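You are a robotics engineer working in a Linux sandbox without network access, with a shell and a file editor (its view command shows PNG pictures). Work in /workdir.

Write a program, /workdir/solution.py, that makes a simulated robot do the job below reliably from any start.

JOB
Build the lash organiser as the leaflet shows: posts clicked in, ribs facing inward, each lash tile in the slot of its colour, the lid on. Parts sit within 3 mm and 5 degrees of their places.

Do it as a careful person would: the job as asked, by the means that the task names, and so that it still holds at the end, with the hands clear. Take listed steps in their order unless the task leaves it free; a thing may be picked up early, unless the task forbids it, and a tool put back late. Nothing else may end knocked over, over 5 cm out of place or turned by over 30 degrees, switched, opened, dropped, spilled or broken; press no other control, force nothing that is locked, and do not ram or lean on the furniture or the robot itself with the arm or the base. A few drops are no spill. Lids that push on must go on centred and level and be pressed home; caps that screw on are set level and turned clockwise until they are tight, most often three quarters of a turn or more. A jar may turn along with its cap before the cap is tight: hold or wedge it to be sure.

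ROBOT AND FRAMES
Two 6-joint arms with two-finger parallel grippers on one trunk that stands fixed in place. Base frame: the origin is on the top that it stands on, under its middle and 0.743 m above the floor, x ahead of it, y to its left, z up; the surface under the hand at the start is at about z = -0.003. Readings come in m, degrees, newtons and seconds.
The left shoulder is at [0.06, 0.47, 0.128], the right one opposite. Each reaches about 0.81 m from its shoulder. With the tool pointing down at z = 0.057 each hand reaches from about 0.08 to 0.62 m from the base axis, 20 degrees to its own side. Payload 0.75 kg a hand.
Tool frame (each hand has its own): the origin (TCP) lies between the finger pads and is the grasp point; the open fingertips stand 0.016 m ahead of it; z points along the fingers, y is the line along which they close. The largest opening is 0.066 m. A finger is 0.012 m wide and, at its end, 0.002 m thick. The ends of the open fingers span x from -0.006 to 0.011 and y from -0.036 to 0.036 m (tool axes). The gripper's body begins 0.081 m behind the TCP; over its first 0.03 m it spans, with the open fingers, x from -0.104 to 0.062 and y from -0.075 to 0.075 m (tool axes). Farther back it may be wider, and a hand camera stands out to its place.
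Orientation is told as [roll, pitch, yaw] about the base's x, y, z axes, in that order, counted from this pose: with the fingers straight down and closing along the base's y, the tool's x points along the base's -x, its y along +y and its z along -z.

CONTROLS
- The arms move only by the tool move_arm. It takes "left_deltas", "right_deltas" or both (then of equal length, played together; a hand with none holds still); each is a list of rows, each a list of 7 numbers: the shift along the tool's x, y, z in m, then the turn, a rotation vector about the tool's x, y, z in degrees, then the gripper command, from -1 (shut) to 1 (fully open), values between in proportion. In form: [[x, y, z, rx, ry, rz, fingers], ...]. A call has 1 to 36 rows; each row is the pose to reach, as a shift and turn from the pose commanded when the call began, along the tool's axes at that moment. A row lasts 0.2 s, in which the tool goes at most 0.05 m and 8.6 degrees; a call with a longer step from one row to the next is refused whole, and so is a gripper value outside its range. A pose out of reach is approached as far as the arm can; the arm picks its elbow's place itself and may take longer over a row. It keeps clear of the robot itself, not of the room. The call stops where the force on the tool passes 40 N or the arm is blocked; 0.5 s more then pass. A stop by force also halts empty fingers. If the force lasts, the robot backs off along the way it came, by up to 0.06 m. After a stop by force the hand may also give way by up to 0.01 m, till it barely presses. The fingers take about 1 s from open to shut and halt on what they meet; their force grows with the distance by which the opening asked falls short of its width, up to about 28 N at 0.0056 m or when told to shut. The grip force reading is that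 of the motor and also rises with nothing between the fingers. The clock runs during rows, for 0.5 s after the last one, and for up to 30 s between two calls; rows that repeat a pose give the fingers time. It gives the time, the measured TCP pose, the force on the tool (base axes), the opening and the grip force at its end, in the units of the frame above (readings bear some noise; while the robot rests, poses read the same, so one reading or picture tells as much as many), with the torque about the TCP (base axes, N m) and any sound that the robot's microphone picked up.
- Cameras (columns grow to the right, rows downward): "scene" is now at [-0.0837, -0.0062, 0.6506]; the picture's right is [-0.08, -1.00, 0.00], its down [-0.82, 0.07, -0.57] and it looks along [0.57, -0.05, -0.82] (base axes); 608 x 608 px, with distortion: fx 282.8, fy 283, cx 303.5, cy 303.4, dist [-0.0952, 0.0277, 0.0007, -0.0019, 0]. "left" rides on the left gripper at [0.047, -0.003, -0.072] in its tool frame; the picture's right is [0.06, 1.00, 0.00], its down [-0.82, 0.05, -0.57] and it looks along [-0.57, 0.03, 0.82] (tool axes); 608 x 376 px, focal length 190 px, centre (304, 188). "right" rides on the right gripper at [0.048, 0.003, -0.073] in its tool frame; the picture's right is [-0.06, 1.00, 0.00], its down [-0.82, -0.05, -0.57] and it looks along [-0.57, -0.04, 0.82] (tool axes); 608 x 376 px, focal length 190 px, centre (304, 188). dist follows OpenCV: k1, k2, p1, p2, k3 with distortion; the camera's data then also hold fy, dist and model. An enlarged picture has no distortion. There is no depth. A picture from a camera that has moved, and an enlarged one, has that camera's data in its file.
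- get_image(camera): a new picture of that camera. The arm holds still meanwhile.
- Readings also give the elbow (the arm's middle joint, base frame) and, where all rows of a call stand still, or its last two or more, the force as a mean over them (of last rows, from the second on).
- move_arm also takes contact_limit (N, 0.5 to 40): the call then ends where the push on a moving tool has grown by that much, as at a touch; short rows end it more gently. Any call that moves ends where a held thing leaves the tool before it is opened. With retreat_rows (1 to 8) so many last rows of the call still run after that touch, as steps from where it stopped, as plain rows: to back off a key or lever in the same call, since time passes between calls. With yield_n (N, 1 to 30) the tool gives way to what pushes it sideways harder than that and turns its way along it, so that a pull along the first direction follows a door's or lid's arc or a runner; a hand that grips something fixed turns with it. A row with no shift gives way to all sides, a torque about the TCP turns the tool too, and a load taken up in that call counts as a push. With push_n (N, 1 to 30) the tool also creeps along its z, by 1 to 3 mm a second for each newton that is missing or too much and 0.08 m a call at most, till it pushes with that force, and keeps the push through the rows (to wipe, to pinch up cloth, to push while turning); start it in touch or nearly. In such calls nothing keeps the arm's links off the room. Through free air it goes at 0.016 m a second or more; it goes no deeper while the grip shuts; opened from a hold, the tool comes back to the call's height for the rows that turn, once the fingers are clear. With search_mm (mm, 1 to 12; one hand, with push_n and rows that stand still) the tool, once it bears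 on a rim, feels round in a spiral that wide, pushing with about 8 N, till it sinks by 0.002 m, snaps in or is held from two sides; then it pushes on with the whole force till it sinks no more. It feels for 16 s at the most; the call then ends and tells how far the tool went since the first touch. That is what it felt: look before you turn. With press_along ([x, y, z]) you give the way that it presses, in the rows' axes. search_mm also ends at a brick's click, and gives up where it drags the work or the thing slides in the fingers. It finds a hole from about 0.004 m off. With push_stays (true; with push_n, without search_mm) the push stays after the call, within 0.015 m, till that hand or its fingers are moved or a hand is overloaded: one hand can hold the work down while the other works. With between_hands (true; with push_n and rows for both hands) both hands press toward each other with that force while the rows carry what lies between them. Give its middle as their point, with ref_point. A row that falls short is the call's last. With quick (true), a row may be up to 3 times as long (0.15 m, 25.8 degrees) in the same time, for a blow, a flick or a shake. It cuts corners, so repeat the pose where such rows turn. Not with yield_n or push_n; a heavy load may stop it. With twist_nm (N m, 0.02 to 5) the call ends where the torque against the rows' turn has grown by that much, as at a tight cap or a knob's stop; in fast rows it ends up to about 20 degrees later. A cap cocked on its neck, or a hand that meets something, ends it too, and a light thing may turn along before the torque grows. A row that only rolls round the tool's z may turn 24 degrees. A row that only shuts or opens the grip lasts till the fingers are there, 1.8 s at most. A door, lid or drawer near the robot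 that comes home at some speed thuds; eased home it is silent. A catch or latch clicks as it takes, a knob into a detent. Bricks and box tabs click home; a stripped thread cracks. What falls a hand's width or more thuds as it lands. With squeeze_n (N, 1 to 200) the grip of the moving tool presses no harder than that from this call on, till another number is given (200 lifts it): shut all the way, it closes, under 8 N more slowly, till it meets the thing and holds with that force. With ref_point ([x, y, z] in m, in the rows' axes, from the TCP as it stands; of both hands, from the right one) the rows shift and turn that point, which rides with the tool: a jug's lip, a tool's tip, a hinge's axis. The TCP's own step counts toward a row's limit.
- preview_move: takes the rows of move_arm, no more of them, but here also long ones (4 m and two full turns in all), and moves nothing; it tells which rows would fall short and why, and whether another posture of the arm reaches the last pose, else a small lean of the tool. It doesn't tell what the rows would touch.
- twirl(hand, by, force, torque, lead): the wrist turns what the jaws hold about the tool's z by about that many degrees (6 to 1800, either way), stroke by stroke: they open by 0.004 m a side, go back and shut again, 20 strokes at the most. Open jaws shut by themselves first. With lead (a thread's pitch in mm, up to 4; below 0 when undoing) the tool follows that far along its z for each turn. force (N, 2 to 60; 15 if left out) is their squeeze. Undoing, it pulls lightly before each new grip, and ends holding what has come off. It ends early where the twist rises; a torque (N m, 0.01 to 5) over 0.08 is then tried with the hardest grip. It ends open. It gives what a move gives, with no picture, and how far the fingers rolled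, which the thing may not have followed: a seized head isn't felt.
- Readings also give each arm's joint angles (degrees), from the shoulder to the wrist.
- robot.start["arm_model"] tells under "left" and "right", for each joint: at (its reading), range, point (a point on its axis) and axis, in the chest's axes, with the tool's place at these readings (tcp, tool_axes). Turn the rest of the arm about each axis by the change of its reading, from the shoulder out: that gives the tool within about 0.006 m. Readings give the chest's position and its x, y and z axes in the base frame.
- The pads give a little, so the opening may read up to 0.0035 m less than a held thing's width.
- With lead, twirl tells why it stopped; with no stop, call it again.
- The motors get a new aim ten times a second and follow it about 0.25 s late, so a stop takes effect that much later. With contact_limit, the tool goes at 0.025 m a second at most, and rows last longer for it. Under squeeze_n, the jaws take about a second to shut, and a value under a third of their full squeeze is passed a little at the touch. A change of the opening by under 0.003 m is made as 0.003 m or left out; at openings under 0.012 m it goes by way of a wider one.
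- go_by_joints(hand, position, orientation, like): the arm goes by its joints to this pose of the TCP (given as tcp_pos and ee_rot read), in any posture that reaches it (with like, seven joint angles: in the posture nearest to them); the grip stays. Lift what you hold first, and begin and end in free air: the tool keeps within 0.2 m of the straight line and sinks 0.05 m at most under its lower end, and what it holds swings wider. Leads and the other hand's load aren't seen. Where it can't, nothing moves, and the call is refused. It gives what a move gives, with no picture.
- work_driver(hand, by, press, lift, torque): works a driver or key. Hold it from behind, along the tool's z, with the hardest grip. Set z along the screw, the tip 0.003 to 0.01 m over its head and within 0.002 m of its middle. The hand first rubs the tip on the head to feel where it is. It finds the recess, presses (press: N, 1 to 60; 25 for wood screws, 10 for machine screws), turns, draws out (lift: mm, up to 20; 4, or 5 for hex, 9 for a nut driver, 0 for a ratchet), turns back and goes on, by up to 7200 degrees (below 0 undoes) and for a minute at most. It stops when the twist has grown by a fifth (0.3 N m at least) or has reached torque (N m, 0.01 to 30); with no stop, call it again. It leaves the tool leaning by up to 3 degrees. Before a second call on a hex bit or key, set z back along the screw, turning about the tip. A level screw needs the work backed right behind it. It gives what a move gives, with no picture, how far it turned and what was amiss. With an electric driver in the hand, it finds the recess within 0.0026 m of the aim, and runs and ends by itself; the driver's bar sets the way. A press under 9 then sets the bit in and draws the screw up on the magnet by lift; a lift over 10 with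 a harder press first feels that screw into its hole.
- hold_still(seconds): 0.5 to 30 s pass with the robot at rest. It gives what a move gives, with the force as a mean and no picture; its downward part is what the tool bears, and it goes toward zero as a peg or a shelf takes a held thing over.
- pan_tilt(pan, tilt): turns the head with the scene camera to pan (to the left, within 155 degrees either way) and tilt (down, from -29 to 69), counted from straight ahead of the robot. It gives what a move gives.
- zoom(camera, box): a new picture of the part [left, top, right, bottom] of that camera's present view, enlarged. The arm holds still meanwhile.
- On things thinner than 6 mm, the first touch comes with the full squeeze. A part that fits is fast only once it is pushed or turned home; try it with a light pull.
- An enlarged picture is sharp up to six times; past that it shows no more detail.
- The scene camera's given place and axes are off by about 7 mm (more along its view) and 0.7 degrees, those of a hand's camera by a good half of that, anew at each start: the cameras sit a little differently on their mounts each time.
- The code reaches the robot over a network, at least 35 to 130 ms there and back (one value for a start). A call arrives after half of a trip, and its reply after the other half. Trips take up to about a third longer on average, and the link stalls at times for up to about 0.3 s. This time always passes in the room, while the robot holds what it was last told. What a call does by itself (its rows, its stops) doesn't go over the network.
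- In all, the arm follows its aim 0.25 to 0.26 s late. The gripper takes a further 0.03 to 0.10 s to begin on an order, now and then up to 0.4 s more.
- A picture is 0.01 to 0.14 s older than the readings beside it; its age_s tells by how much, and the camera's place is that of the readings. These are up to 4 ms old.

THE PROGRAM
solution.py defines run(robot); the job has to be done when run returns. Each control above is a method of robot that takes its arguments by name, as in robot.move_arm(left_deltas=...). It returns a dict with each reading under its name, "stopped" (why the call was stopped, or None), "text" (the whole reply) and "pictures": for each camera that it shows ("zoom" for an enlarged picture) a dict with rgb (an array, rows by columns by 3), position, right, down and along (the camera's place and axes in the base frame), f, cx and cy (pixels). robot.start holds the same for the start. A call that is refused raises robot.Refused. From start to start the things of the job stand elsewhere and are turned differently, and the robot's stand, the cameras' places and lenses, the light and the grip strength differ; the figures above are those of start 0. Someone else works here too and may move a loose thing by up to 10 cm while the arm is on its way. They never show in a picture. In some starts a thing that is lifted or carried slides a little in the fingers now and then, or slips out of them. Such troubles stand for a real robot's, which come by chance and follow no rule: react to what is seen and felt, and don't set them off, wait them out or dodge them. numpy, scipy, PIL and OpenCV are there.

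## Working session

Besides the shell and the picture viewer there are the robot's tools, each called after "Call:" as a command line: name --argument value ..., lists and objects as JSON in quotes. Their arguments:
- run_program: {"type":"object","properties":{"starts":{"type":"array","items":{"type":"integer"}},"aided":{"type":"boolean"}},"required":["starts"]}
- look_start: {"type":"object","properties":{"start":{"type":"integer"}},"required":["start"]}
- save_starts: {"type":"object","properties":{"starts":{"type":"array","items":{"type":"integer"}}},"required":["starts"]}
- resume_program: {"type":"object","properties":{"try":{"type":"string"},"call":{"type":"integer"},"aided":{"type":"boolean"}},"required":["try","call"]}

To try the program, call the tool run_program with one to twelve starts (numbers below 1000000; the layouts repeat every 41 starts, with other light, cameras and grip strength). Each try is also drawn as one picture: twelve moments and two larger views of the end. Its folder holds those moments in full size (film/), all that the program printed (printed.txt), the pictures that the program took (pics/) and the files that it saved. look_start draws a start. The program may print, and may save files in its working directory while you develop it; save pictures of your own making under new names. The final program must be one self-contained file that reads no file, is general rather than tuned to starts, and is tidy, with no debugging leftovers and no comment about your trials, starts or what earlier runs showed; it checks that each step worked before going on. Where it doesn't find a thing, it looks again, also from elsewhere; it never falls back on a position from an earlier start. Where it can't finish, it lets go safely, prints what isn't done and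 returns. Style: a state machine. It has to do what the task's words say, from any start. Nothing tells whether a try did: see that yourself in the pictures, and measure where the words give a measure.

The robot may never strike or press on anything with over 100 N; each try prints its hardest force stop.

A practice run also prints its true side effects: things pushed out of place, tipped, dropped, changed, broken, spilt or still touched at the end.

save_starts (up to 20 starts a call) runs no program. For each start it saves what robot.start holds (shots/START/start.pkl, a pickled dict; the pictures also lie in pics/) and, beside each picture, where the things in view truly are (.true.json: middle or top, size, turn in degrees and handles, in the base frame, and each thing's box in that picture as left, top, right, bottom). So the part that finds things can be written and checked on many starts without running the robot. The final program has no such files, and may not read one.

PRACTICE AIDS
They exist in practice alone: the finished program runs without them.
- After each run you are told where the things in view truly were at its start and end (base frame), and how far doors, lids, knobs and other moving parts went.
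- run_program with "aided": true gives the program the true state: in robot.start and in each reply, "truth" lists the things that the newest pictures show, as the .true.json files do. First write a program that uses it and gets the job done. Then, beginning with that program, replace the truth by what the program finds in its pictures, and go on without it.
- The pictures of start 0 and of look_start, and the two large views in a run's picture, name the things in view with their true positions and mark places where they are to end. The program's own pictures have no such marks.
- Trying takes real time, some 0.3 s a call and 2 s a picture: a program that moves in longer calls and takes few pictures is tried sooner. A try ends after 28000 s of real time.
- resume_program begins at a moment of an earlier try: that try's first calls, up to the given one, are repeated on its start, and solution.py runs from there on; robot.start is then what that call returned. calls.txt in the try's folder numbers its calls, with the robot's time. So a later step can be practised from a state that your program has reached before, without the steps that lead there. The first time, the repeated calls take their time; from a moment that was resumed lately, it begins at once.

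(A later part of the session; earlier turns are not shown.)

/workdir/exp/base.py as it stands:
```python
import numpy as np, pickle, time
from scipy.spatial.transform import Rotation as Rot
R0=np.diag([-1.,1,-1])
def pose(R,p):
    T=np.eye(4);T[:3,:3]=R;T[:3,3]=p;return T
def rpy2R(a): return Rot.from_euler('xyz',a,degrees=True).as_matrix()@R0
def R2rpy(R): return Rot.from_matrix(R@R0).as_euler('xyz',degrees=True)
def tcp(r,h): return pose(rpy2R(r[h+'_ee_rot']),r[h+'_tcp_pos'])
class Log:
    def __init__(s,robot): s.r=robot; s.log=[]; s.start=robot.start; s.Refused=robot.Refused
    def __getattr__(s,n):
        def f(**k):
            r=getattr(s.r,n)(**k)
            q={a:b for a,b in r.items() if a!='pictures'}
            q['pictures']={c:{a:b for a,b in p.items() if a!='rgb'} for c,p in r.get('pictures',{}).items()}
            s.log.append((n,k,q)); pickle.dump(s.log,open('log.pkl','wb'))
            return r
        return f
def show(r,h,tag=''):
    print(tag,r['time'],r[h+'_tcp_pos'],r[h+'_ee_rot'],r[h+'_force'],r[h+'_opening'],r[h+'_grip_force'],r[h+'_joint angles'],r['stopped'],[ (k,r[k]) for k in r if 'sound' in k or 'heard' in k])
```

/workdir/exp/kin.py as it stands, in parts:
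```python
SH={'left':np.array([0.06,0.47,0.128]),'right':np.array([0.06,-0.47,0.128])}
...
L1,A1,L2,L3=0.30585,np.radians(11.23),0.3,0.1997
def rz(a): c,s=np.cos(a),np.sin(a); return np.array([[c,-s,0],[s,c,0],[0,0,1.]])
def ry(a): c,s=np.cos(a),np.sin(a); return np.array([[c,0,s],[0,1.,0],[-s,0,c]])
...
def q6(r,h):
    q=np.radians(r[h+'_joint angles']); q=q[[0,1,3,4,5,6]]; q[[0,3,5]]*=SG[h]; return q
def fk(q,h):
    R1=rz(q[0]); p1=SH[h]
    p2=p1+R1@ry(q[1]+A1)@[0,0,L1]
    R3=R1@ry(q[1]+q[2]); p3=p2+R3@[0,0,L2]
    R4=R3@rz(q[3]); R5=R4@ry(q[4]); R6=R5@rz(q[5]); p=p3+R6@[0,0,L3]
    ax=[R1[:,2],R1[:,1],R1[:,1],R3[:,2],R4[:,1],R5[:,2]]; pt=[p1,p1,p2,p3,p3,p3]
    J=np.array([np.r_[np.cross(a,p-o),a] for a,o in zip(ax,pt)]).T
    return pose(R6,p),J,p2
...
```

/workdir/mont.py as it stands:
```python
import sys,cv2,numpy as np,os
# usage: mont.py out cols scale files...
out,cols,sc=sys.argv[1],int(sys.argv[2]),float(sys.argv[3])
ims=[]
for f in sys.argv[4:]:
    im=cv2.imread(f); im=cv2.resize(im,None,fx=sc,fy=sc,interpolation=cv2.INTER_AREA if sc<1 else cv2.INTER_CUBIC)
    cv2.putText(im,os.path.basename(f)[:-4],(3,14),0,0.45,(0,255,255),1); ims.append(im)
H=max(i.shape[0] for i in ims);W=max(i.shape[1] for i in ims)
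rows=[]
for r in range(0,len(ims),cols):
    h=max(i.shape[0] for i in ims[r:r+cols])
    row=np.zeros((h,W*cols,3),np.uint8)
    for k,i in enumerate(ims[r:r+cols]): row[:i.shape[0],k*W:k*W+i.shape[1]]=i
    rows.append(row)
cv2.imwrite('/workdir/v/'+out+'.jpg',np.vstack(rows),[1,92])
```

```bash
cd /workdir; cat exp/base.py exp/kin.py - > solution.py <<'E'
def run(robot):
    robot=Log(robot)
    def go(h,p,yaw,tilt=0):
        R=rz(np.radians(yaw))@R0@ry(np.radians(tilt))
        try: r=robot.go_by_joints(hand=h,position=list(map(float,p)),orientation=R2rpy(R).tolist()); show(r,h)
        except robot.Refused as e: print('refused',e)
    def mv(h,rows,**k):
        r=robot.move_arm(**{h+'_deltas':[list(map(float,x)) for x in rows]},**k); show(r,h); return r
    def pics(h,*boxes):
        robot.get_image(camera=h)
        for b in boxes: robot.zoom(camera=h,box=b)
    B=[224,138,384,238]
    go('right',[0.322,-0.30,0.09],0,35); pics('right',B)
    go('right',[0.322,-0.26,0.09],180,-5); pics('right',[224,108,384,208])
    go('right',[0.322,-0.25,0.09],-90,-10); pics('right',[224,108,384,208])
    go('right',[0.275,-0.27,0.08],0,-15); pics('right',[224,108,384,208])
    go('right',[0.456,-0.339,0.08],0,0); pics('right',[224,108,384,208])
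    go('right',[0.41,-0.225,0.06],-90,-10); pics('right',[224,108,384,208])
    go('right',[0.25,-0.55,0.3],0)
    go('left',[0.27,0.055,0.06],-12,30); pics('left',[254,150,354,212])
    go('left',[0.127,0.304,0.15],44,20)
    go('left',[0.127,0.304,0.05],44,20); pics('left',[214,118,394,228])
    go('left',[0.127,0.304,0.05],-46,20); pics('left',[214,118,394,228])
    go('left',[0.272,0.056,0.1],-12)
    mv('left',[[0,0,0.01*i,0,0,0,0.3] for i in range(1,8)]+[[0,0,0.068,0,0,0,0.3]])
    mv('left',[[0]*6+[-1]]); pics('left')
    print(robot.preview_move(left_deltas=[[0,0,0,0,0,0,-1]]))
    for k in range(3):
        r=mv('left',[[0.004*i,-0.001*i,0,0,0,-1.5*i,-1] for i in range(1,11)]); pics('left')
    mv('left',[[0]*6+[0.3]])
    mv('left',[[0,0,-0.01*i,0,0,0,0.3] for i in range(1,8)])
    mv('left',[[-0.03,-0.03,0,0,0,0,-1]])
    r=mv('left',[[0,0,0.01*i,0,0,0,-1] for i in range(1,8)])
    for k in range(8): r=mv('left',[[0,0,0.006,0,0,0,-1]])
    r=mv('left',[[0,0,-0.01*i,0,0,0,-1] for i in range(1,9)])
    r=mv('left',[[0,0,0.01*i,0,0,0,-1] for i in range(1,9)],contact_limit=5); print(r['text'][:300]); print(r['text'][-300:])
    print(robot.preview_move(left_deltas=[[0,0,0,0,0,0,-1]]))
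    r=mv('left',[[0,0,-0.01*i,0,0,0,-1] for i in range(1,9)])
E
```

```text
(no output)
```

Call:
run_program --starts '[0]' --aided true

```text
start 0: the program ran to its end; ended at 57 s after 56 calls; force stops 2, the hardest at 50 N; side effects: none; picture: runs/006_start0/film.png
truly, at the start (base frame, m): organiser foot middle [0.358, -0.02, 0.01], turned -12.0 degrees; ribbed side panel middle [0.366, -0.345, 0.024], turned -87.0 degrees; end panel middle [0.283, -0.408, 0.024], turned -87.0 degrees; ribbed side panel middle [0.322, -0.347, 0.024], turned -87.0 degrees; end panel middle [0.277, -0.292, 0.024], turned -87.0 degrees; white lash tile middle [0.399, 0.238, 0.035], turned 3.0 degrees; yellow lash tile middle [0.404, 0.166, 0.035], turned 3.0 degrees; orange lash tile middle [0.395, 0.31, 0.035], turned 3.0 degrees; red lash tile middle [0.405, 0.142, 0.035], turned 3.0 degrees; pink lash tile middle [0.398, 0.262, 0.035], turned 3.0 degrees; purple lash tile middle [0.394, 0.334, 0.035], turned 3.0 degrees; blue lash tile middle [0.402, 0.19, 0.035], turned 3.0 degrees; teal lash tile middle [0.397, 0.286, 0.035], turned 3.0 degrees; green lash tile middle [0.401, 0.214, 0.035], turned 3.0 degrees; organiser lid middle [0.456, -0.339, 0.021], turned -87.0 degrees; corner post middle [0.127, 0.304, 0.006], turned 44.0 degrees
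truly, at the end (base frame, m): organiser foot middle [0.344, -0.013, 0.01], turned -5.0 degrees; ribbed side panel middle [0.366, -0.345, 0.024], turned -87.0 degrees; end panel middle [0.283, -0.408, 0.024], turned -87.0 degrees; ribbed side panel middle [0.322, -0.347, 0.024], turned -87.0 degrees; end panel middle [0.277, -0.292, 0.024], turned -87.0 degrees; white lash tile middle [0.399, 0.238, 0.035], turned 3.0 degrees; yellow lash tile middle [0.404, 0.166, 0.035], turned 3.0 degrees; orange lash tile middle [0.395, 0.31, 0.035], turned 3.0 degrees; red lash tile middle [0.405, 0.142, 0.035], turned 3.0 degrees; pink lash tile middle [0.398, 0.262, 0.035], turned 3.0 degrees; purple lash tile middle [0.394, 0.334, 0.035], turned 3.0 degrees; blue lash tile middle [0.402, 0.19, 0.035], turned 3.0 degrees; teal lash tile middle [0.397, 0.286, 0.035], turned 3.0 degrees; green lash tile middle [0.401, 0.214, 0.035], turned 3.0 degrees; organiser lid middle [0.456, -0.339, 0.021], turned -87.0 degrees; corner post middle [0.127, 0.304, 0.006], turned 44.0 degrees
in reach': '', 'truth': [{'name': 'organiser foot', 'centre': [0.344, -0.013, 0.01], 'size': [0.244, 0.15, 0.026], 'yaw': -5.0, 'tilt': 0, 'foot_top_z': [-0.003, 0.023]}, {'name': 'ribbed side panel', 'centre': [0.366, -0.345, 0.024], 'size': [0.195, 0.009, 0.042], 'yaw': -87.0, 'tilt': 0, 'foot_top_z': [0.003, 0.045]}, {'name': 'end panel', 'centre': [0.283, -0.408, 0.024], 'size': [0.091, 0.004, 0.042], 'yaw': -87.0, 'tilt': 0, 'foot_top_z': [0.003, 0.045]}, {'name': 'ribbed side panel', 'centre': [0.322, -0.347, 0.024], 'size': [0.195, 0.009, 0.042], 'yaw': -87.0, 'tilt': 0, 'foot_top_z': [0.003, 0.045]}, {'name': 'end panel', 'centre': [0.277, -0.292, 0.024], 'size': [0.091, 0.004, 0.042], 'yaw': -87.0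, 'tilt': 0, 'foot_top_z': [0.003, 0.045]}, {'name': 'white lash tile', 'centre': [0.399, 0.238, 0.035], 'size': [0.094, 0.005, 0.064], 'yaw': 3.0, 'tilt': 0, 'foot_top_z': [0.003, 0.067]}, {'name': 'yellow lash tile', 'centre': [0.404, 0.166, 0.035], 'size': [0.094, 0.005, 0.064], 'yaw': 3.0, 'tilt': 0, 'foot_top_z': [0.003, 0.067]}, {'name': 'orange lash tile', 'centre': [0.395, 0.31, 0.035], 'size': [0.094, 0.005, 0.064], 'yaw': 3.0, 'tilt': 0, 'foot_top_z': [0.003, 0.067]}, {'name': 'red lash tile', 'centre': [0.405, 0.142, 0.035], 'size': [0.094, 0.005, 0.064], 'yaw': 3.0, 'tilt': 0, 'foot_top_z': [0.003, 0.067]}, {'name': 'pink lash tile', 'centre': [0.398, 0.262, 0.035], 'size': [0.094, 0.005, 0.064], 'yaw': 3.0, 'tilt': 0, 'foot_top_z': [0.003, 0.067]}, {'name': 'purple lash tile', 'centre': [0.394, 0.334, 0.035], 'size': [0.094, 0.005, 0.064], 'yaw': 3.0, 'tilt': 0, 'foot_top_z': [0.003, 0.067]}, {'name': 'blue lash tile', 'centre': [0.402, 0.19, 0.035], 'size': [0.094, 0.005, 0.064], 'yaw': 3.0, 'tilt': 0, 'foot_top_z': [0.003, 0.067]}, {'name': 'teal lash tile', 'centre': [0.397, 0.286, 0.035], 'size': [0.094, 0.005, 0.064], 'yaw': 3.0, 'tilt': 0, 'foot_top_z': [0.003, 0.067]}, {'name': 'green lash tile', 'centre': [0.401, 0.214, 0.035], 'size': [0.094, 0.005, 0.064], 'yaw': 3.0, 'tilt': 0, 'foot_top_z': [0.003, 0.067]}, {'name': 'organiser lid', 'centre': [0.456, -0.339, 0.021], 'size': [0.23, 0.126, 0.036], 'yaw': -87.0, 'tilt': 0, 'foot_top_z': [0.003, 0.039]}, {'name': 'corner post', 'centre': [0.127, 0.304, 0.006], 'size': [0.018, 0.018, 0.067], 'yaw': 44.0, 'tilt': 90, 'foot_top_z': [-0.003, 0.015]}], 'pictures': {}}
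 56.6 [0.2359, 0.027, 0.1557] [0.0, -1.0, 26.7] [0.7, 0.7, -5.6] 0.0 0.0 [68.8, 24.3, 0.0, 69.7, -1.0, 86.0, 95.5] None []
```

```bash
cd /workdir; D=$(ls -d runs/* | tail -1); cat $D/printed.txt | cut -c1-260| sed 's/None \[\]//; s/, / /g' | tail -n +12;  python3 mont.py a 3 1 $(ls $D/pics/*zoom.png); python3 mont.py b 3 0.7 $(ls $D/pics/*t.png | tail -n +3)
```

```text
 26.7 [0.2715 0.0622 0.0915] [1.0 1.0 -12.2] [-4.8 11.6 -1.9] 0.0661 0.0 [62.5 24.2 0.0 82.5 0.2 74.7 50.3] 
 28.9 [0.2741 0.0576 0.0287] [0.5 0.3 -12.1] [4.7 -5.2 8.5] 0.0427 0.1 [62.6 29.0 0.0 87.3 -0.1 64.3 50.5] 
 30.1 [0.2765 0.0615 0.0292] [0.8 0.3 -11.5] [4.9 -3.8 10.1] 0.0286 28.2 [62.2 28.8 0.0 87.7 -0.2 64.4 50.8] 
{'stopped': None 'text': 'every row is in reach' 'every row is in reach': '' 'truth': [{'name': 'organiser foot' 'centre': [0.358 -0.021 0.01] 'size': [0.244 0.15 0.026] 'yaw': -12.0 'tilt': 0 'foot_top_z': [-0.003 0.023]} {'name': 'ribbed side p
 32.9 [0.2569 0.0623 0.0292] [0.2 -1.4 3.9] [13.9 -8.6 5.1] 0.0315 27.4 [64.8 26.5 0.0 91.6 -1.5 61.7 69.4] 
 34.8 [0.2277 0.0559 0.0281] [0.6 -0.6 10.9] [-2.1 -1.8 0.2] 0.0 21.3 [68.3 26.1 0.0 92.6 -0.8 61.9 79.5] stopped in row 7 (left hand): the force on the tool passed its limit at 40 N (the readings are from after the stop); the commanded pose is now
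 37.5 [0.1997 0.0427 0.0305] [0.4 -1.3 26.2] [-1.5 11.0 0.3] 0.0 21.6 [72.4 26.3 0.0 91.6 -1.3 62.7 99.2] 
 39.4 [0.1999 0.0425 0.0304] [0.3 -1.3 26.3] [-0.4 -1.1 0.2] 0.0425 0.1 [72.4 26.3 0.0 91.6 -1.3 62.6 99.2] 
 41.3 [0.1987 0.0432 0.0888] [1.6 -1.5 26.4] [0.2 0.4 -4.9] 0.0425 0.1 [72.5 22.5 0.0 85.7 -1.2 73.6 99.2] 
 42.6 [0.2355 0.029 0.0988] [0.1 -1.2 26.6] [-4.6 12.7 -1.4] 0.0 22.0 [68.8 25.9 0.0 78.2 -1.2 76.1 95.7] 
 44.6 [0.2365 0.0246 0.0354] [-0.7 -1.1 26.4] [0.0 -2.4 4.0] 0.0 21.7 [68.8 30.4 0.0 83.6 -1.2 65.4 95.6] 
 45.4 [0.2367 0.0242 0.0298] [-0.7 -1.1 26.3] [0.3 -2.1 3.4] 0.0 22.0 [68.8 30.9 0.0 83.8 -1.2 64.7 95.6] 
 46.1 [0.2368 0.0238 0.0294] [-0.8 -1.0 26.3] [-0.5 0.1 11.7] 0.0 22.4 [68.8 30.9 0.0 83.9 -1.2 64.5 95.6] 
 46.9 [0.2373 0.0232 0.0295] [-1.0 -1.0 26.3] [-3.7 7.8 18.5] 0.0 22.3 [68.8 30.9 0.0 83.9 -1.2 64.3 95.6] 
 47.7 [0.2373 0.0232 0.0295] [-1.0 -1.0 26.3] [-4.1 7.1 26.6] 0.0 21.7 [68.8 30.9 0.0 83.9 -1.2 64.3 95.6] 
 48.5 [0.2372 0.0232 0.0295] [-1.1 -1.0 26.3] [-4.3 8.8 34.8] 0.0 21.9 [68.8 30.8 0.0 84.0 -1.2 64.2 95.6] 
 49.4 [0.2374 0.0235 0.0296] [-1.1 -1.0 26.4] [-2.2 5.2 -0.4] 0.0 0.1 [68.8 30.8 0.0 84.1 -1.2 64.1 95.6] stopped in row 1 (left hand): the force on the tool passed its limit at 50 N (the readings are from after the stop); the commanded pose is now
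 50.2 [0.2377 0.023 0.0295] [-1.3 -1.0 26.4] [-1.1 2.9 5.1] 0.0002 0.7 [68.8 30.8 0.0 84.1 -1.2 63.9 95.6] 
 51.0 [0.2383 0.0214 0.0294] [-1.8 -0.9 26.4] [0.6 -2.7 12.7] 0.0011 2.8 [68.8 30.8 0.0 84.1 -1.2 63.4 95.6] 
 53.2 [0.2364 0.0266 0.0867] [0.2 -1.2 26.6] [1.0 1.9 -5.7] 0.0 0.2 [68.8 27.1 0.0 78.6 -1.2 74.6 95.6] 
 54.4 [0.2374 0.0236 0.0873] [-0.6 -1.1 26.6] [0.1 -1.2 -0.8] 0.0 0.0 [68.8 27.1 0.0 78.6 -1.1 73.8 95.6] stopped in row 2 (left hand): the force on the tool changed by as much as was asked; the commanded pose now lies on the row's line as far alo
time: 54.4
left_tcp_pos: [0.2374 0.0236 0.0873]
left_ee_rot: [-0.6 -1.1 26.6]
left_force: [0.1 -1.2 -0.8]
left_torque: [-0.1 0.01 -0.05]
left_opening: 0.0
left_grip_force: 0.0
left_joint angles: [68.8 27.1 0.0 78.6 -1.1 73.8 95.6]
left_elbow: [0.1291 0.293 0.368]
right_tcp_pos: [0.25
2 0.128]
chest axes: [[1.0 0.0 0.0] [0.0 1.0 0.0] [0.0 0.0 1.0]]
head pan tilt: [-4.6 55.2]
stops so far: 2 the hardest at 50 N
stopped in row 2 (left hand): the force on the tool changed by as much as was asked; the commanded pose now lies on the row's line as far along as the tool got
{'stopped': None 'text': 'every row is in reach' 'every row is in reach': '' 'truth': [{'name': 'organiser foot' 'centre': [0.344 -0.013 0.01] 'size': [0.244 0.15 0.026] 'yaw': -5.0 'tilt': 0 'foot_top_z': [-0.003 0.023]} {'name': 'ribbed side pa
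 56.6 [0.2359 0.027 0.1557] [0.0 -1.0 26.7] [0.7 0.7 -5.6] 0.0 0.0 [68.8 24.3 0.0 69.7 -1.0 86.0 95.5] 
```

View /workdir/v/a.jpg

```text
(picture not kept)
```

View /workdir/v/b.jpg

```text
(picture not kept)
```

```bash
cd /workdir; grep -o "the commanded pose is now.*" runs/006_start0/printed.txt | cut -c1-200; cat exp/base.py exp/kin.py - > solution.py <<'E'
def run(robot):
    robot=Log(robot)
    def go(h,p,yaw,tilt=0):
        R=rz(np.radians(yaw))@R0@ry(np.radians(tilt))
        try: r=robot.go_by_joints(hand=h,position=list(map(float,p)),orientation=R2rpy(R).tolist()); show(r,h)
        except robot.Refused as e: print('refused',e)
    def mv(h,rows,**k):
        r=robot.move_arm(**{h+'_deltas':[list(map(float,x)) for x in rows]},**k); show(r,h); return r
    go('right',[0.25,-0.55,0.3],0)
    go('left',[0.272,0.058,0.1],-12)
    C=pose(rz(np.radians(-12))@R0,[0.272,0.058,0.1-0.064])
    mv('left',[[0,0,0.008*i,0,0,0,0.1] for i in range(1,9)])
    mv('left',[[0]*6+[-1]]); robot.get_image(camera='left')
    yaw=-12
    for k in range(14):
        D=C.copy(); D[:3,3]+=[-0.008,-0.012,0]; D[:3,:3]=rz(np.radians(yaw+4))@R0
        d=np.linalg.inv(C)@D; v=np.r_[d[:3,3],Rot.from_matrix(d[:3,:3]).as_rotvec(degrees=True)]
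        r=mv('left',[list(v*i/3)+[-1] for i in (1,2,3)]); C=D
        f=[t for t in r['truth'] if 'foot' in t['name']][0]; yaw=f['yaw']; print('    ',f['centre'],yaw)
        if r['stopped']: break
    robot.get_image(camera='left')
    mv('left',[[0]*6+[0.3]])
    mv('left',[[0,0,-0.01*i,0,0,0,0.3] for i in range(1,12)])
    robot.get_image(camera='scene')
    print('.'*3000)
E
```

```text
the commanded pose is now the measured one []
the commanded pose is now the measured one []
```

Call:
run_program --starts '[0]' --aided true

```text
start 0: the program ran to its end; ended at 28 s after 23 calls; force stops 0; side effects: none; picture: runs/007_start0/film.png
truly, at the start (base frame, m): organiser foot middle [0.358, -0.02, 0.01], turned -12.0 degrees; ribbed side panel middle [0.366, -0.345, 0.024], turned -87.0 degrees; end panel middle [0.283, -0.408, 0.024], turned -87.0 degrees; ribbed side panel middle [0.322, -0.347, 0.024], turned -87.0 degrees; end panel middle [0.277, -0.292, 0.024], turned -87.0 degrees; white lash tile middle [0.399, 0.238, 0.035], turned 3.0 degrees; yellow lash tile middle [0.404, 0.166, 0.035], turned 3.0 degrees; orange lash tile middle [0.395, 0.31, 0.035], turned 3.0 degrees; red lash tile middle [0.405, 0.142, 0.035], turned 3.0 degrees; pink lash tile middle [0.398, 0.262, 0.035], turned 3.0 degrees; purple lash tile middle [0.394, 0.334, 0.035], turned 3.0 degrees; blue lash tile middle [0.402, 0.19, 0.035], turned 3.0 degrees; teal lash tile middle [0.397, 0.286, 0.035], turned 3.0 degrees; green lash tile middle [0.401, 0.214, 0.035], turned 3.0 degrees; organiser lid middle [0.456, -0.339, 0.021], turned -87.0 degrees; corner post middle [0.127, 0.304, 0.006], turned 44.0 degrees
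truly, at the end (base frame, m): organiser foot middle [0.315, -0.086, 0.01], turned 33.0 degrees; ribbed side panel middle [0.366, -0.345, 0.024], turned -87.0 degrees; end panel middle [0.283, -0.408, 0.024], turned -87.0 degrees; ribbed side panel middle [0.322, -0.347, 0.024], turned -87.0 degrees; end panel middle [0.277, -0.292, 0.024], turned -87.0 degrees; white lash tile middle [0.399, 0.238, 0.035], turned 3.0 degrees; yellow lash tile middle [0.404, 0.166, 0.035], turned 3.0 degrees; orange lash tile middle [0.395, 0.31, 0.035], turned 3.0 degrees; red lash tile middle [0.405, 0.142, 0.035], turned 3.0 degrees; pink lash tile middle [0.398, 0.262, 0.035], turned 3.0 degrees; purple lash tile middle [0.394, 0.334, 0.035], turned 3.0 degrees; blue lash tile middle [0.402, 0.19, 0.035], turned 3.0 degrees; teal lash tile middle [0.397, 0.286, 0.035], turned 3.0 degrees; green lash tile middle [0.401, 0.214, 0.035], turned 3.0 degrees; organiser lid middle [0.456, -0.339, 0.021], turned -87.0 degrees; corner post middle [0.127, 0.304, 0.006], turned 44.0 degrees
................................................................................................................................................................................................................................................................................................................................................................................................................................................................................................................................................................................................................................................................................................................................................................................................................................................................................................................................................................................................................................................................................................................................................................................................................................................................................................................................................................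...................................................................................................................................................................................................................................................................................................................................................................................................................................................................................................................................................................................................................................................................................................................................................................................................................................................................................................................................................................................................................................................................................................................................................................................................................................
```

```bash
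cd /workdir; D=$(ls -d runs/* | tail -1); cat $D/printed.txt | cut -c1-160| sed 's/None \[\]//; s/, / /g' | tail -n +3
```

```text
 5.8 [0.2725 0.0591 0.0327] [0.5 0.3 -12.0] [1.9 -1.4 3.5] 0.036 0.0 [62.7 28.4 0.0 87.6 -0.1 64.6 50.7] 
 7.0 [0.2716 0.0586 0.032] [0.3 0.3 -11.9] [0.1 -1.5 3.2] 0.0171 28.8 [62.7 28.4 0.0 87.7 0.1 64.4 50.7] 
 8.3 [0.2721 0.0584 0.0319] [1.6 0.4 -8.4] [-2.8 13.6 7.1] 0.0175 27.7 [63.0 29.1 0.0 86.5 -0.6 66.0 54.8] 
     [0.358 -0.02 0.01] -12.0
 9.5 [0.2692 0.0515 0.0296] [2.3 0.3 -7.2] [-2.1 18.5 8.5] 0.0175 27.9 [63.9 30.5 0.0 84.6 -1.0 67.1 57.0] 
     [0.357 -0.024 0.01] -10.0
 10.7 [0.2632 0.0387 0.0294] [2.2 0.3 -5.0] [-2.8 19.7 9.3] 0.0173 28.2 [65.1 32.0 0.0 81.9 -0.8 68.2 60.4] 
     [0.355 -0.03 0.01] -6.0
 11.9 [0.2565 0.0266 0.0294] [2.0 0.2 -1.0] [-2.3 18.7 6.0] 0.0173 27.5 [66.4 33.5 0.0 79.3 -0.7 69.2 65.6] 
     [0.353 -0.036 0.01] -2.0
 13.1 [0.2501 0.0138 0.0297] [2.1 -0.2 3.2] [-0.1 16.5 3.3] 0.0173 28.3 [67.7 35.2 0.0 76.3 -0.9 70.4 71.2] 
     [0.35 -0.042 0.01] 1.0
 14.2 [0.2443 0.0014 0.0298] [1.9 -0.5 6.2] [-0.7 19.4 6.4] 0.0173 28.0 [68.9 36.9 0.0 73.2 -1.0 71.6 75.4] 
     [0.348 -0.048 0.01] 5.0
 15.4 [0.2388 -0.0109 0.0297] [1.7 -0.7 10.5] [0.1 18.3 5.3] 0.0173 27.8 [70.0 38.7 0.0 69.9 -1.0 73.0 80.7] 
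     [0.345 -0.053 0.01] 8.0
 16.7 [0.2334 -0.0228 0.0297] [1.7 -1.0 13.5] [1.2 19.7 3.1] 0.0173 28.1 [71.1 40.7 0.0 66.1 -1.2 74.7 84.8] 
     [0.342 -0.058 0.01] 12.0
 17.9 [0.2284 -0.0344 0.0297] [1.4 -1.2 17.7] [1.0 21.4 4.4] 0.0173 27.3 [72.0 42.7 0.0 62.5 -1.2 76.2 90.0] 
     [0.339 -0.063 0.01] 15.0
 19.1 [0.2231 -0.0461 0.0298] [1.4 -1.3 20.9] [0.9 22.5 3.5] 0.0173 28.3 [72.9 45.1 0.0 58.1 -1.2 78.3 94.1] 
     [0.336 -0.067 0.01] 19.0
 20.3 [0.2175 -0.059 0.0301] [1.1 -1.6 25.3] [1.4 22.7 4.3] 0.0173 27.8 [73.9 47.8 0.0 53.0 -1.3 80.6 99.4] 
     [0.332 -0.072 0.01] 23.0
 21.4 [0.2121 -0.0715 0.0301] [1.0 -1.8 29.5] [2.2 22.8 4.5] 0.0173 27.7 [74.9 50.8 0.0 47.2 -1.5 83.4 104.5] 
     [0.327 -0.077 0.01] 26.0
 22.6 [0.2058 -0.0843 0.03] [0.8 -1.8 32.6] [1.6 26.1 4.0] 0.0173 27.7 [75.8 54.5 0.0 40.2 -1.4 86.7 108.5] 
     [0.321 -0.081 0.01] 30.0
 23.8 [0.1998 -0.0959 0.0302] [0.8 -2.0 37.0] [7.7 5.8 7.7] 0.0173 27.8 [76.6 59.2 0.0 30.9 -1.5 91.4 113.6] 
     [0.315 -0.086 0.01] 33.0
 26.0 [0.1991 -0.0953 0.0306] [1.1 -2.2 37.0] [-3.8 14.7 -0.9] 0.043 0.0 [76.7 59.5 0.0 30.4 -1.5 92.0 113.6] 
 27.8 [0.1568 -0.1051 0.0745] [0.5 -2.0 36.7] [-0.6 5.8 2.3] 0.043 0.1 [81.0 63.6 0.0 13.6 -1.6 104.1 117.3] 
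................................................................................................................................................................
```

```bash
cd /workdir; mkdir -p src
cat > src/00_head.py <<'E'
"""Builds the lash organiser: posts, side panels, end panels, lash tiles, lid.

The arms are soft and their readings are off by millimetres and degrees, so every grip and
every fit is steered by sight: solid models of the parts are fitted to the edges in the
pictures, and each fit also teaches a model of the arm's error.
"""
import itertools

import cv2
import numpy as np
from scipy import ndimage
from scipy.spatial import ConvexHull
from scipy.spatial.transform import Rotation

MM = 0.001
DEG = np.pi / 180
UP = np.array([0.0, 0.0, 1.0])


class Setback(Exception):
    """A step did not work out and may be tried again."""


# ---------------------------------------------------------------- poses

DOWNWARD = np.diag([-1.0, 1.0, -1.0, 1.0])


def pose(rotation, position):
    T = np.eye(4)
    T[:3, :3], T[:3, 3] = rotation, position
    return T


def shift(x=0.0, y=0.0, z=0.0):
    return pose(np.eye(3), (x, y, z))


def twist(v):
    """The pose given by a shift and a rotation vector."""
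    return pose(cv2.Rodrigues(np.array(v[3:], float))[0], v[:3])


def untwist(T):
    return np.r_[T[:3, 3], Rotation.from_matrix(T[:3, :3]).as_rotvec()]


def turn(x=0.0, y=0.0, z=0.0):
    return twist((0, 0, 0, x, y, z))


def inverse(T):
    return pose(T[:3, :3].T, -T[:3, :3].T @ T[:3, 3])


def apply(T, points):
    return np.asarray(points, float) @ T[:3, :3].T + T[:3, 3]


def yaw_of(T):
    return np.arctan2(T[1, 0], T[0, 0])


def wrap(angle, period=2 * np.pi):
    return (angle + period / 2) % period - period / 2


def norm(v):
    return np.linalg.norm(v, axis=-1)


def unit(v):
    return v / np.maximum(norm(v), 1e-12)[..., None]


def adjoint(T):
    """Turns a small twist in the frame T into the same twist in T's parent frame."""
    R = T[:3, :3]
    return np.block([[R, np.cross(T[:3, 3], R.T).T], [np.zeros((3, 3)), R]])


def spread(mm, degrees):
    """Covariance of a small twist, from its deviations along and about the three axes."""
    return np.diag(np.r_[np.ones(3) * mm * MM, np.ones(3) * degrees * DEG] ** 2)


E
cat > exp/mini.py <<'E'
LIM=np.radians([[-175,175],[-104,70],[2,178],[-175,175],[-105,126],[-175,175]])
def ik(T,h):
    w=T[:3,3]-L3*T[:3,2]-SH[h]; r=np.hypot(w[0],w[1]); c=(w@w-L1*L1-L2*L2)/(2*L1*L2)
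    if c>0.88: return None
    e=np.arccos(c); q1=np.arctan2(w[1],w[0]); q2=np.arctan2(r,w[2])-np.arctan2(L2*np.sin(e),L1+L2*np.cos(e))-A1; q3=e+A1
    M=(rz(q1)@ry(q2+q3)).T@T[:3,:3]
    q=np.array([q1,q2,q3,np.arctan2(M[1,2],M[0,2]),np.arccos(M[2,2]),np.arctan2(M[2,1],-M[2,0])])
    return q if np.all((q>LIM[:,0]+0.05)&(q<LIM[:,1]-0.05)) else None
class A:
    def __init__(s,robot,h,p):
        s.r=robot;s.h=h;s.g=1
        s.last=robot.go_by_joints(hand=h,position=p,orientation=[0,0,0]); s.C=pose(R0,p); s.qc=ik(s.C,h)
    def toq(s,q,hold=0):
        n=int(np.ceil(max(np.abs(q-s.qc)[:3].max()/np.radians(3),np.abs(q-s.qc).sum()/np.radians(8),1)))
        qs=[s.qc+(q-s.qc)*i/n for i in range(1,n+1)]+[q]*hold
        for k in range(0,len(qs),36):
            rows=[]
            for x in qs[k:k+36]:
                T=fk(x,s.h)[0]; d=np.linalg.inv(s.C)@T
                rows.append(list(map(float,np.r_[d[:3,3],Rot.from_matrix(d[:3,:3]).as_rotvec(degrees=True),s.g])))
            s.last=s.r.move_arm(**{s.h+'_deltas':rows}); s.C=T
            if s.last['stopped']: print(s.last['stopped']); s.C=tcp(s.last,s.h); s.qc=q6(s.last,s.h); return
        s.qc=q
def proj(p,X):
    d=np.array(X)-p['position']; x,y=d@p['right']/(d@p['along']),d@p['down']/(d@p['along']); r=x*x+y*y; k=1+p['dist'][0]*r+p['dist'][1]*r*r
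    return np.array([p['cx']+p['f']*x*k,p['cy']+p['f']*y*k])
E
cat exp/base.py exp/kin.py exp/mini.py - > solution.py <<'E'
def run(robot):
    import cv2
    robot=Log(robot); tr=robot.start['truth']; rng=np.random.default_rng(int(abs(tr[0]['yaw'])))
    arms={'left':A(robot,'left',[0.33,0.56,0.22]),'right':A(robot,'right',[0.3,-0.62,0.22])}
    sc=robot.get_image(camera='scene')['pictures']['scene']
    def zoom(u,r): robot.zoom(camera='scene',box=[int(u[0]-r),int(u[1]-r),int(u[0]+r),int(u[1]+r)])
    get=lambda n:np.array([t for t in tr if n in t['name']][0]['centre'])
    k=sc['f']/283
    zoom(proj(sc,get('foot')),62*k); zoom(proj(sc,get('white')-[0.08,0,0.01]),70*k); zoom(proj(sc,get('ribbed')),65*k)
    hsv=cv2.cvtColor(sc['rgb'],cv2.COLOR_RGB2HSV); m=((hsv[...,0]>10)&(hsv[...,0]<26)&(hsv[...,1]>150)).astype(np.uint8)
    w=get('white')[0]-0.07
    poly=np.array([proj(sc,[x,y,0]) for x,y in [(-0.05,0.05),(w,0.05),(w,0.5),(0.17,0.5),(0.17,0.38),(-0.05,0.38)]],np.int32)
    m&=cv2.fillPoly(np.zeros_like(m),[poly],1)
    n,_,st,c=cv2.connectedComponentsWithStats(m)
    for i in 1+np.argsort(-st[1:,4])[:4]: zoom(c[i],25)
    f=get('foot')
    for h,a in arms.items():
        home=a.qc.copy(); n=0
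        while n<7:
            R=rz(rng.uniform(-3.14,3.14))@R0@ry(np.radians(rng.uniform(-35,40)))
            p=f+[rng.uniform(-0.1,0.05),rng.uniform(-0.1,0.1),0]-R@[-0.35,0,0.94]*0.15; p[2]=max(p[2],0.13)
            q=ik(pose(R,p),h)
            if q is None or abs(q[3])>1 or (p-0.2*R[:,2])[0]>0.42 or p[0]>0.4 or np.hypot(*(p-0.15*R[:,2])[:2])<0.2: continue
            if n==0:
                a.toq(np.r_[q[0],home[1:]])
            a.toq(q); robot.get_image(camera=h); n+=1
            if n==1:
                robot.zoom(camera=h,box=[204,130,404,254])
                a.g=-0.4; a.toq(q); robot.get_image(camera=h); robot.zoom(camera=h,box=[204,130,404,254]); a.g=1; a.toq(q)
            if n in (2,3):
                for s in (1,-1):
                    a.toq(q+s*np.radians([2,-2,2,2,2,2])); robot.get_image(camera=h)
                    for j in range(4): a.toq(a.qc+s*np.radians([.3,-.3,.3,.3,.3,.3]))
        a.toq(np.r_[a.qc[0],home[1:]]); a.toq(home)
E
```

```text
(no output)
```

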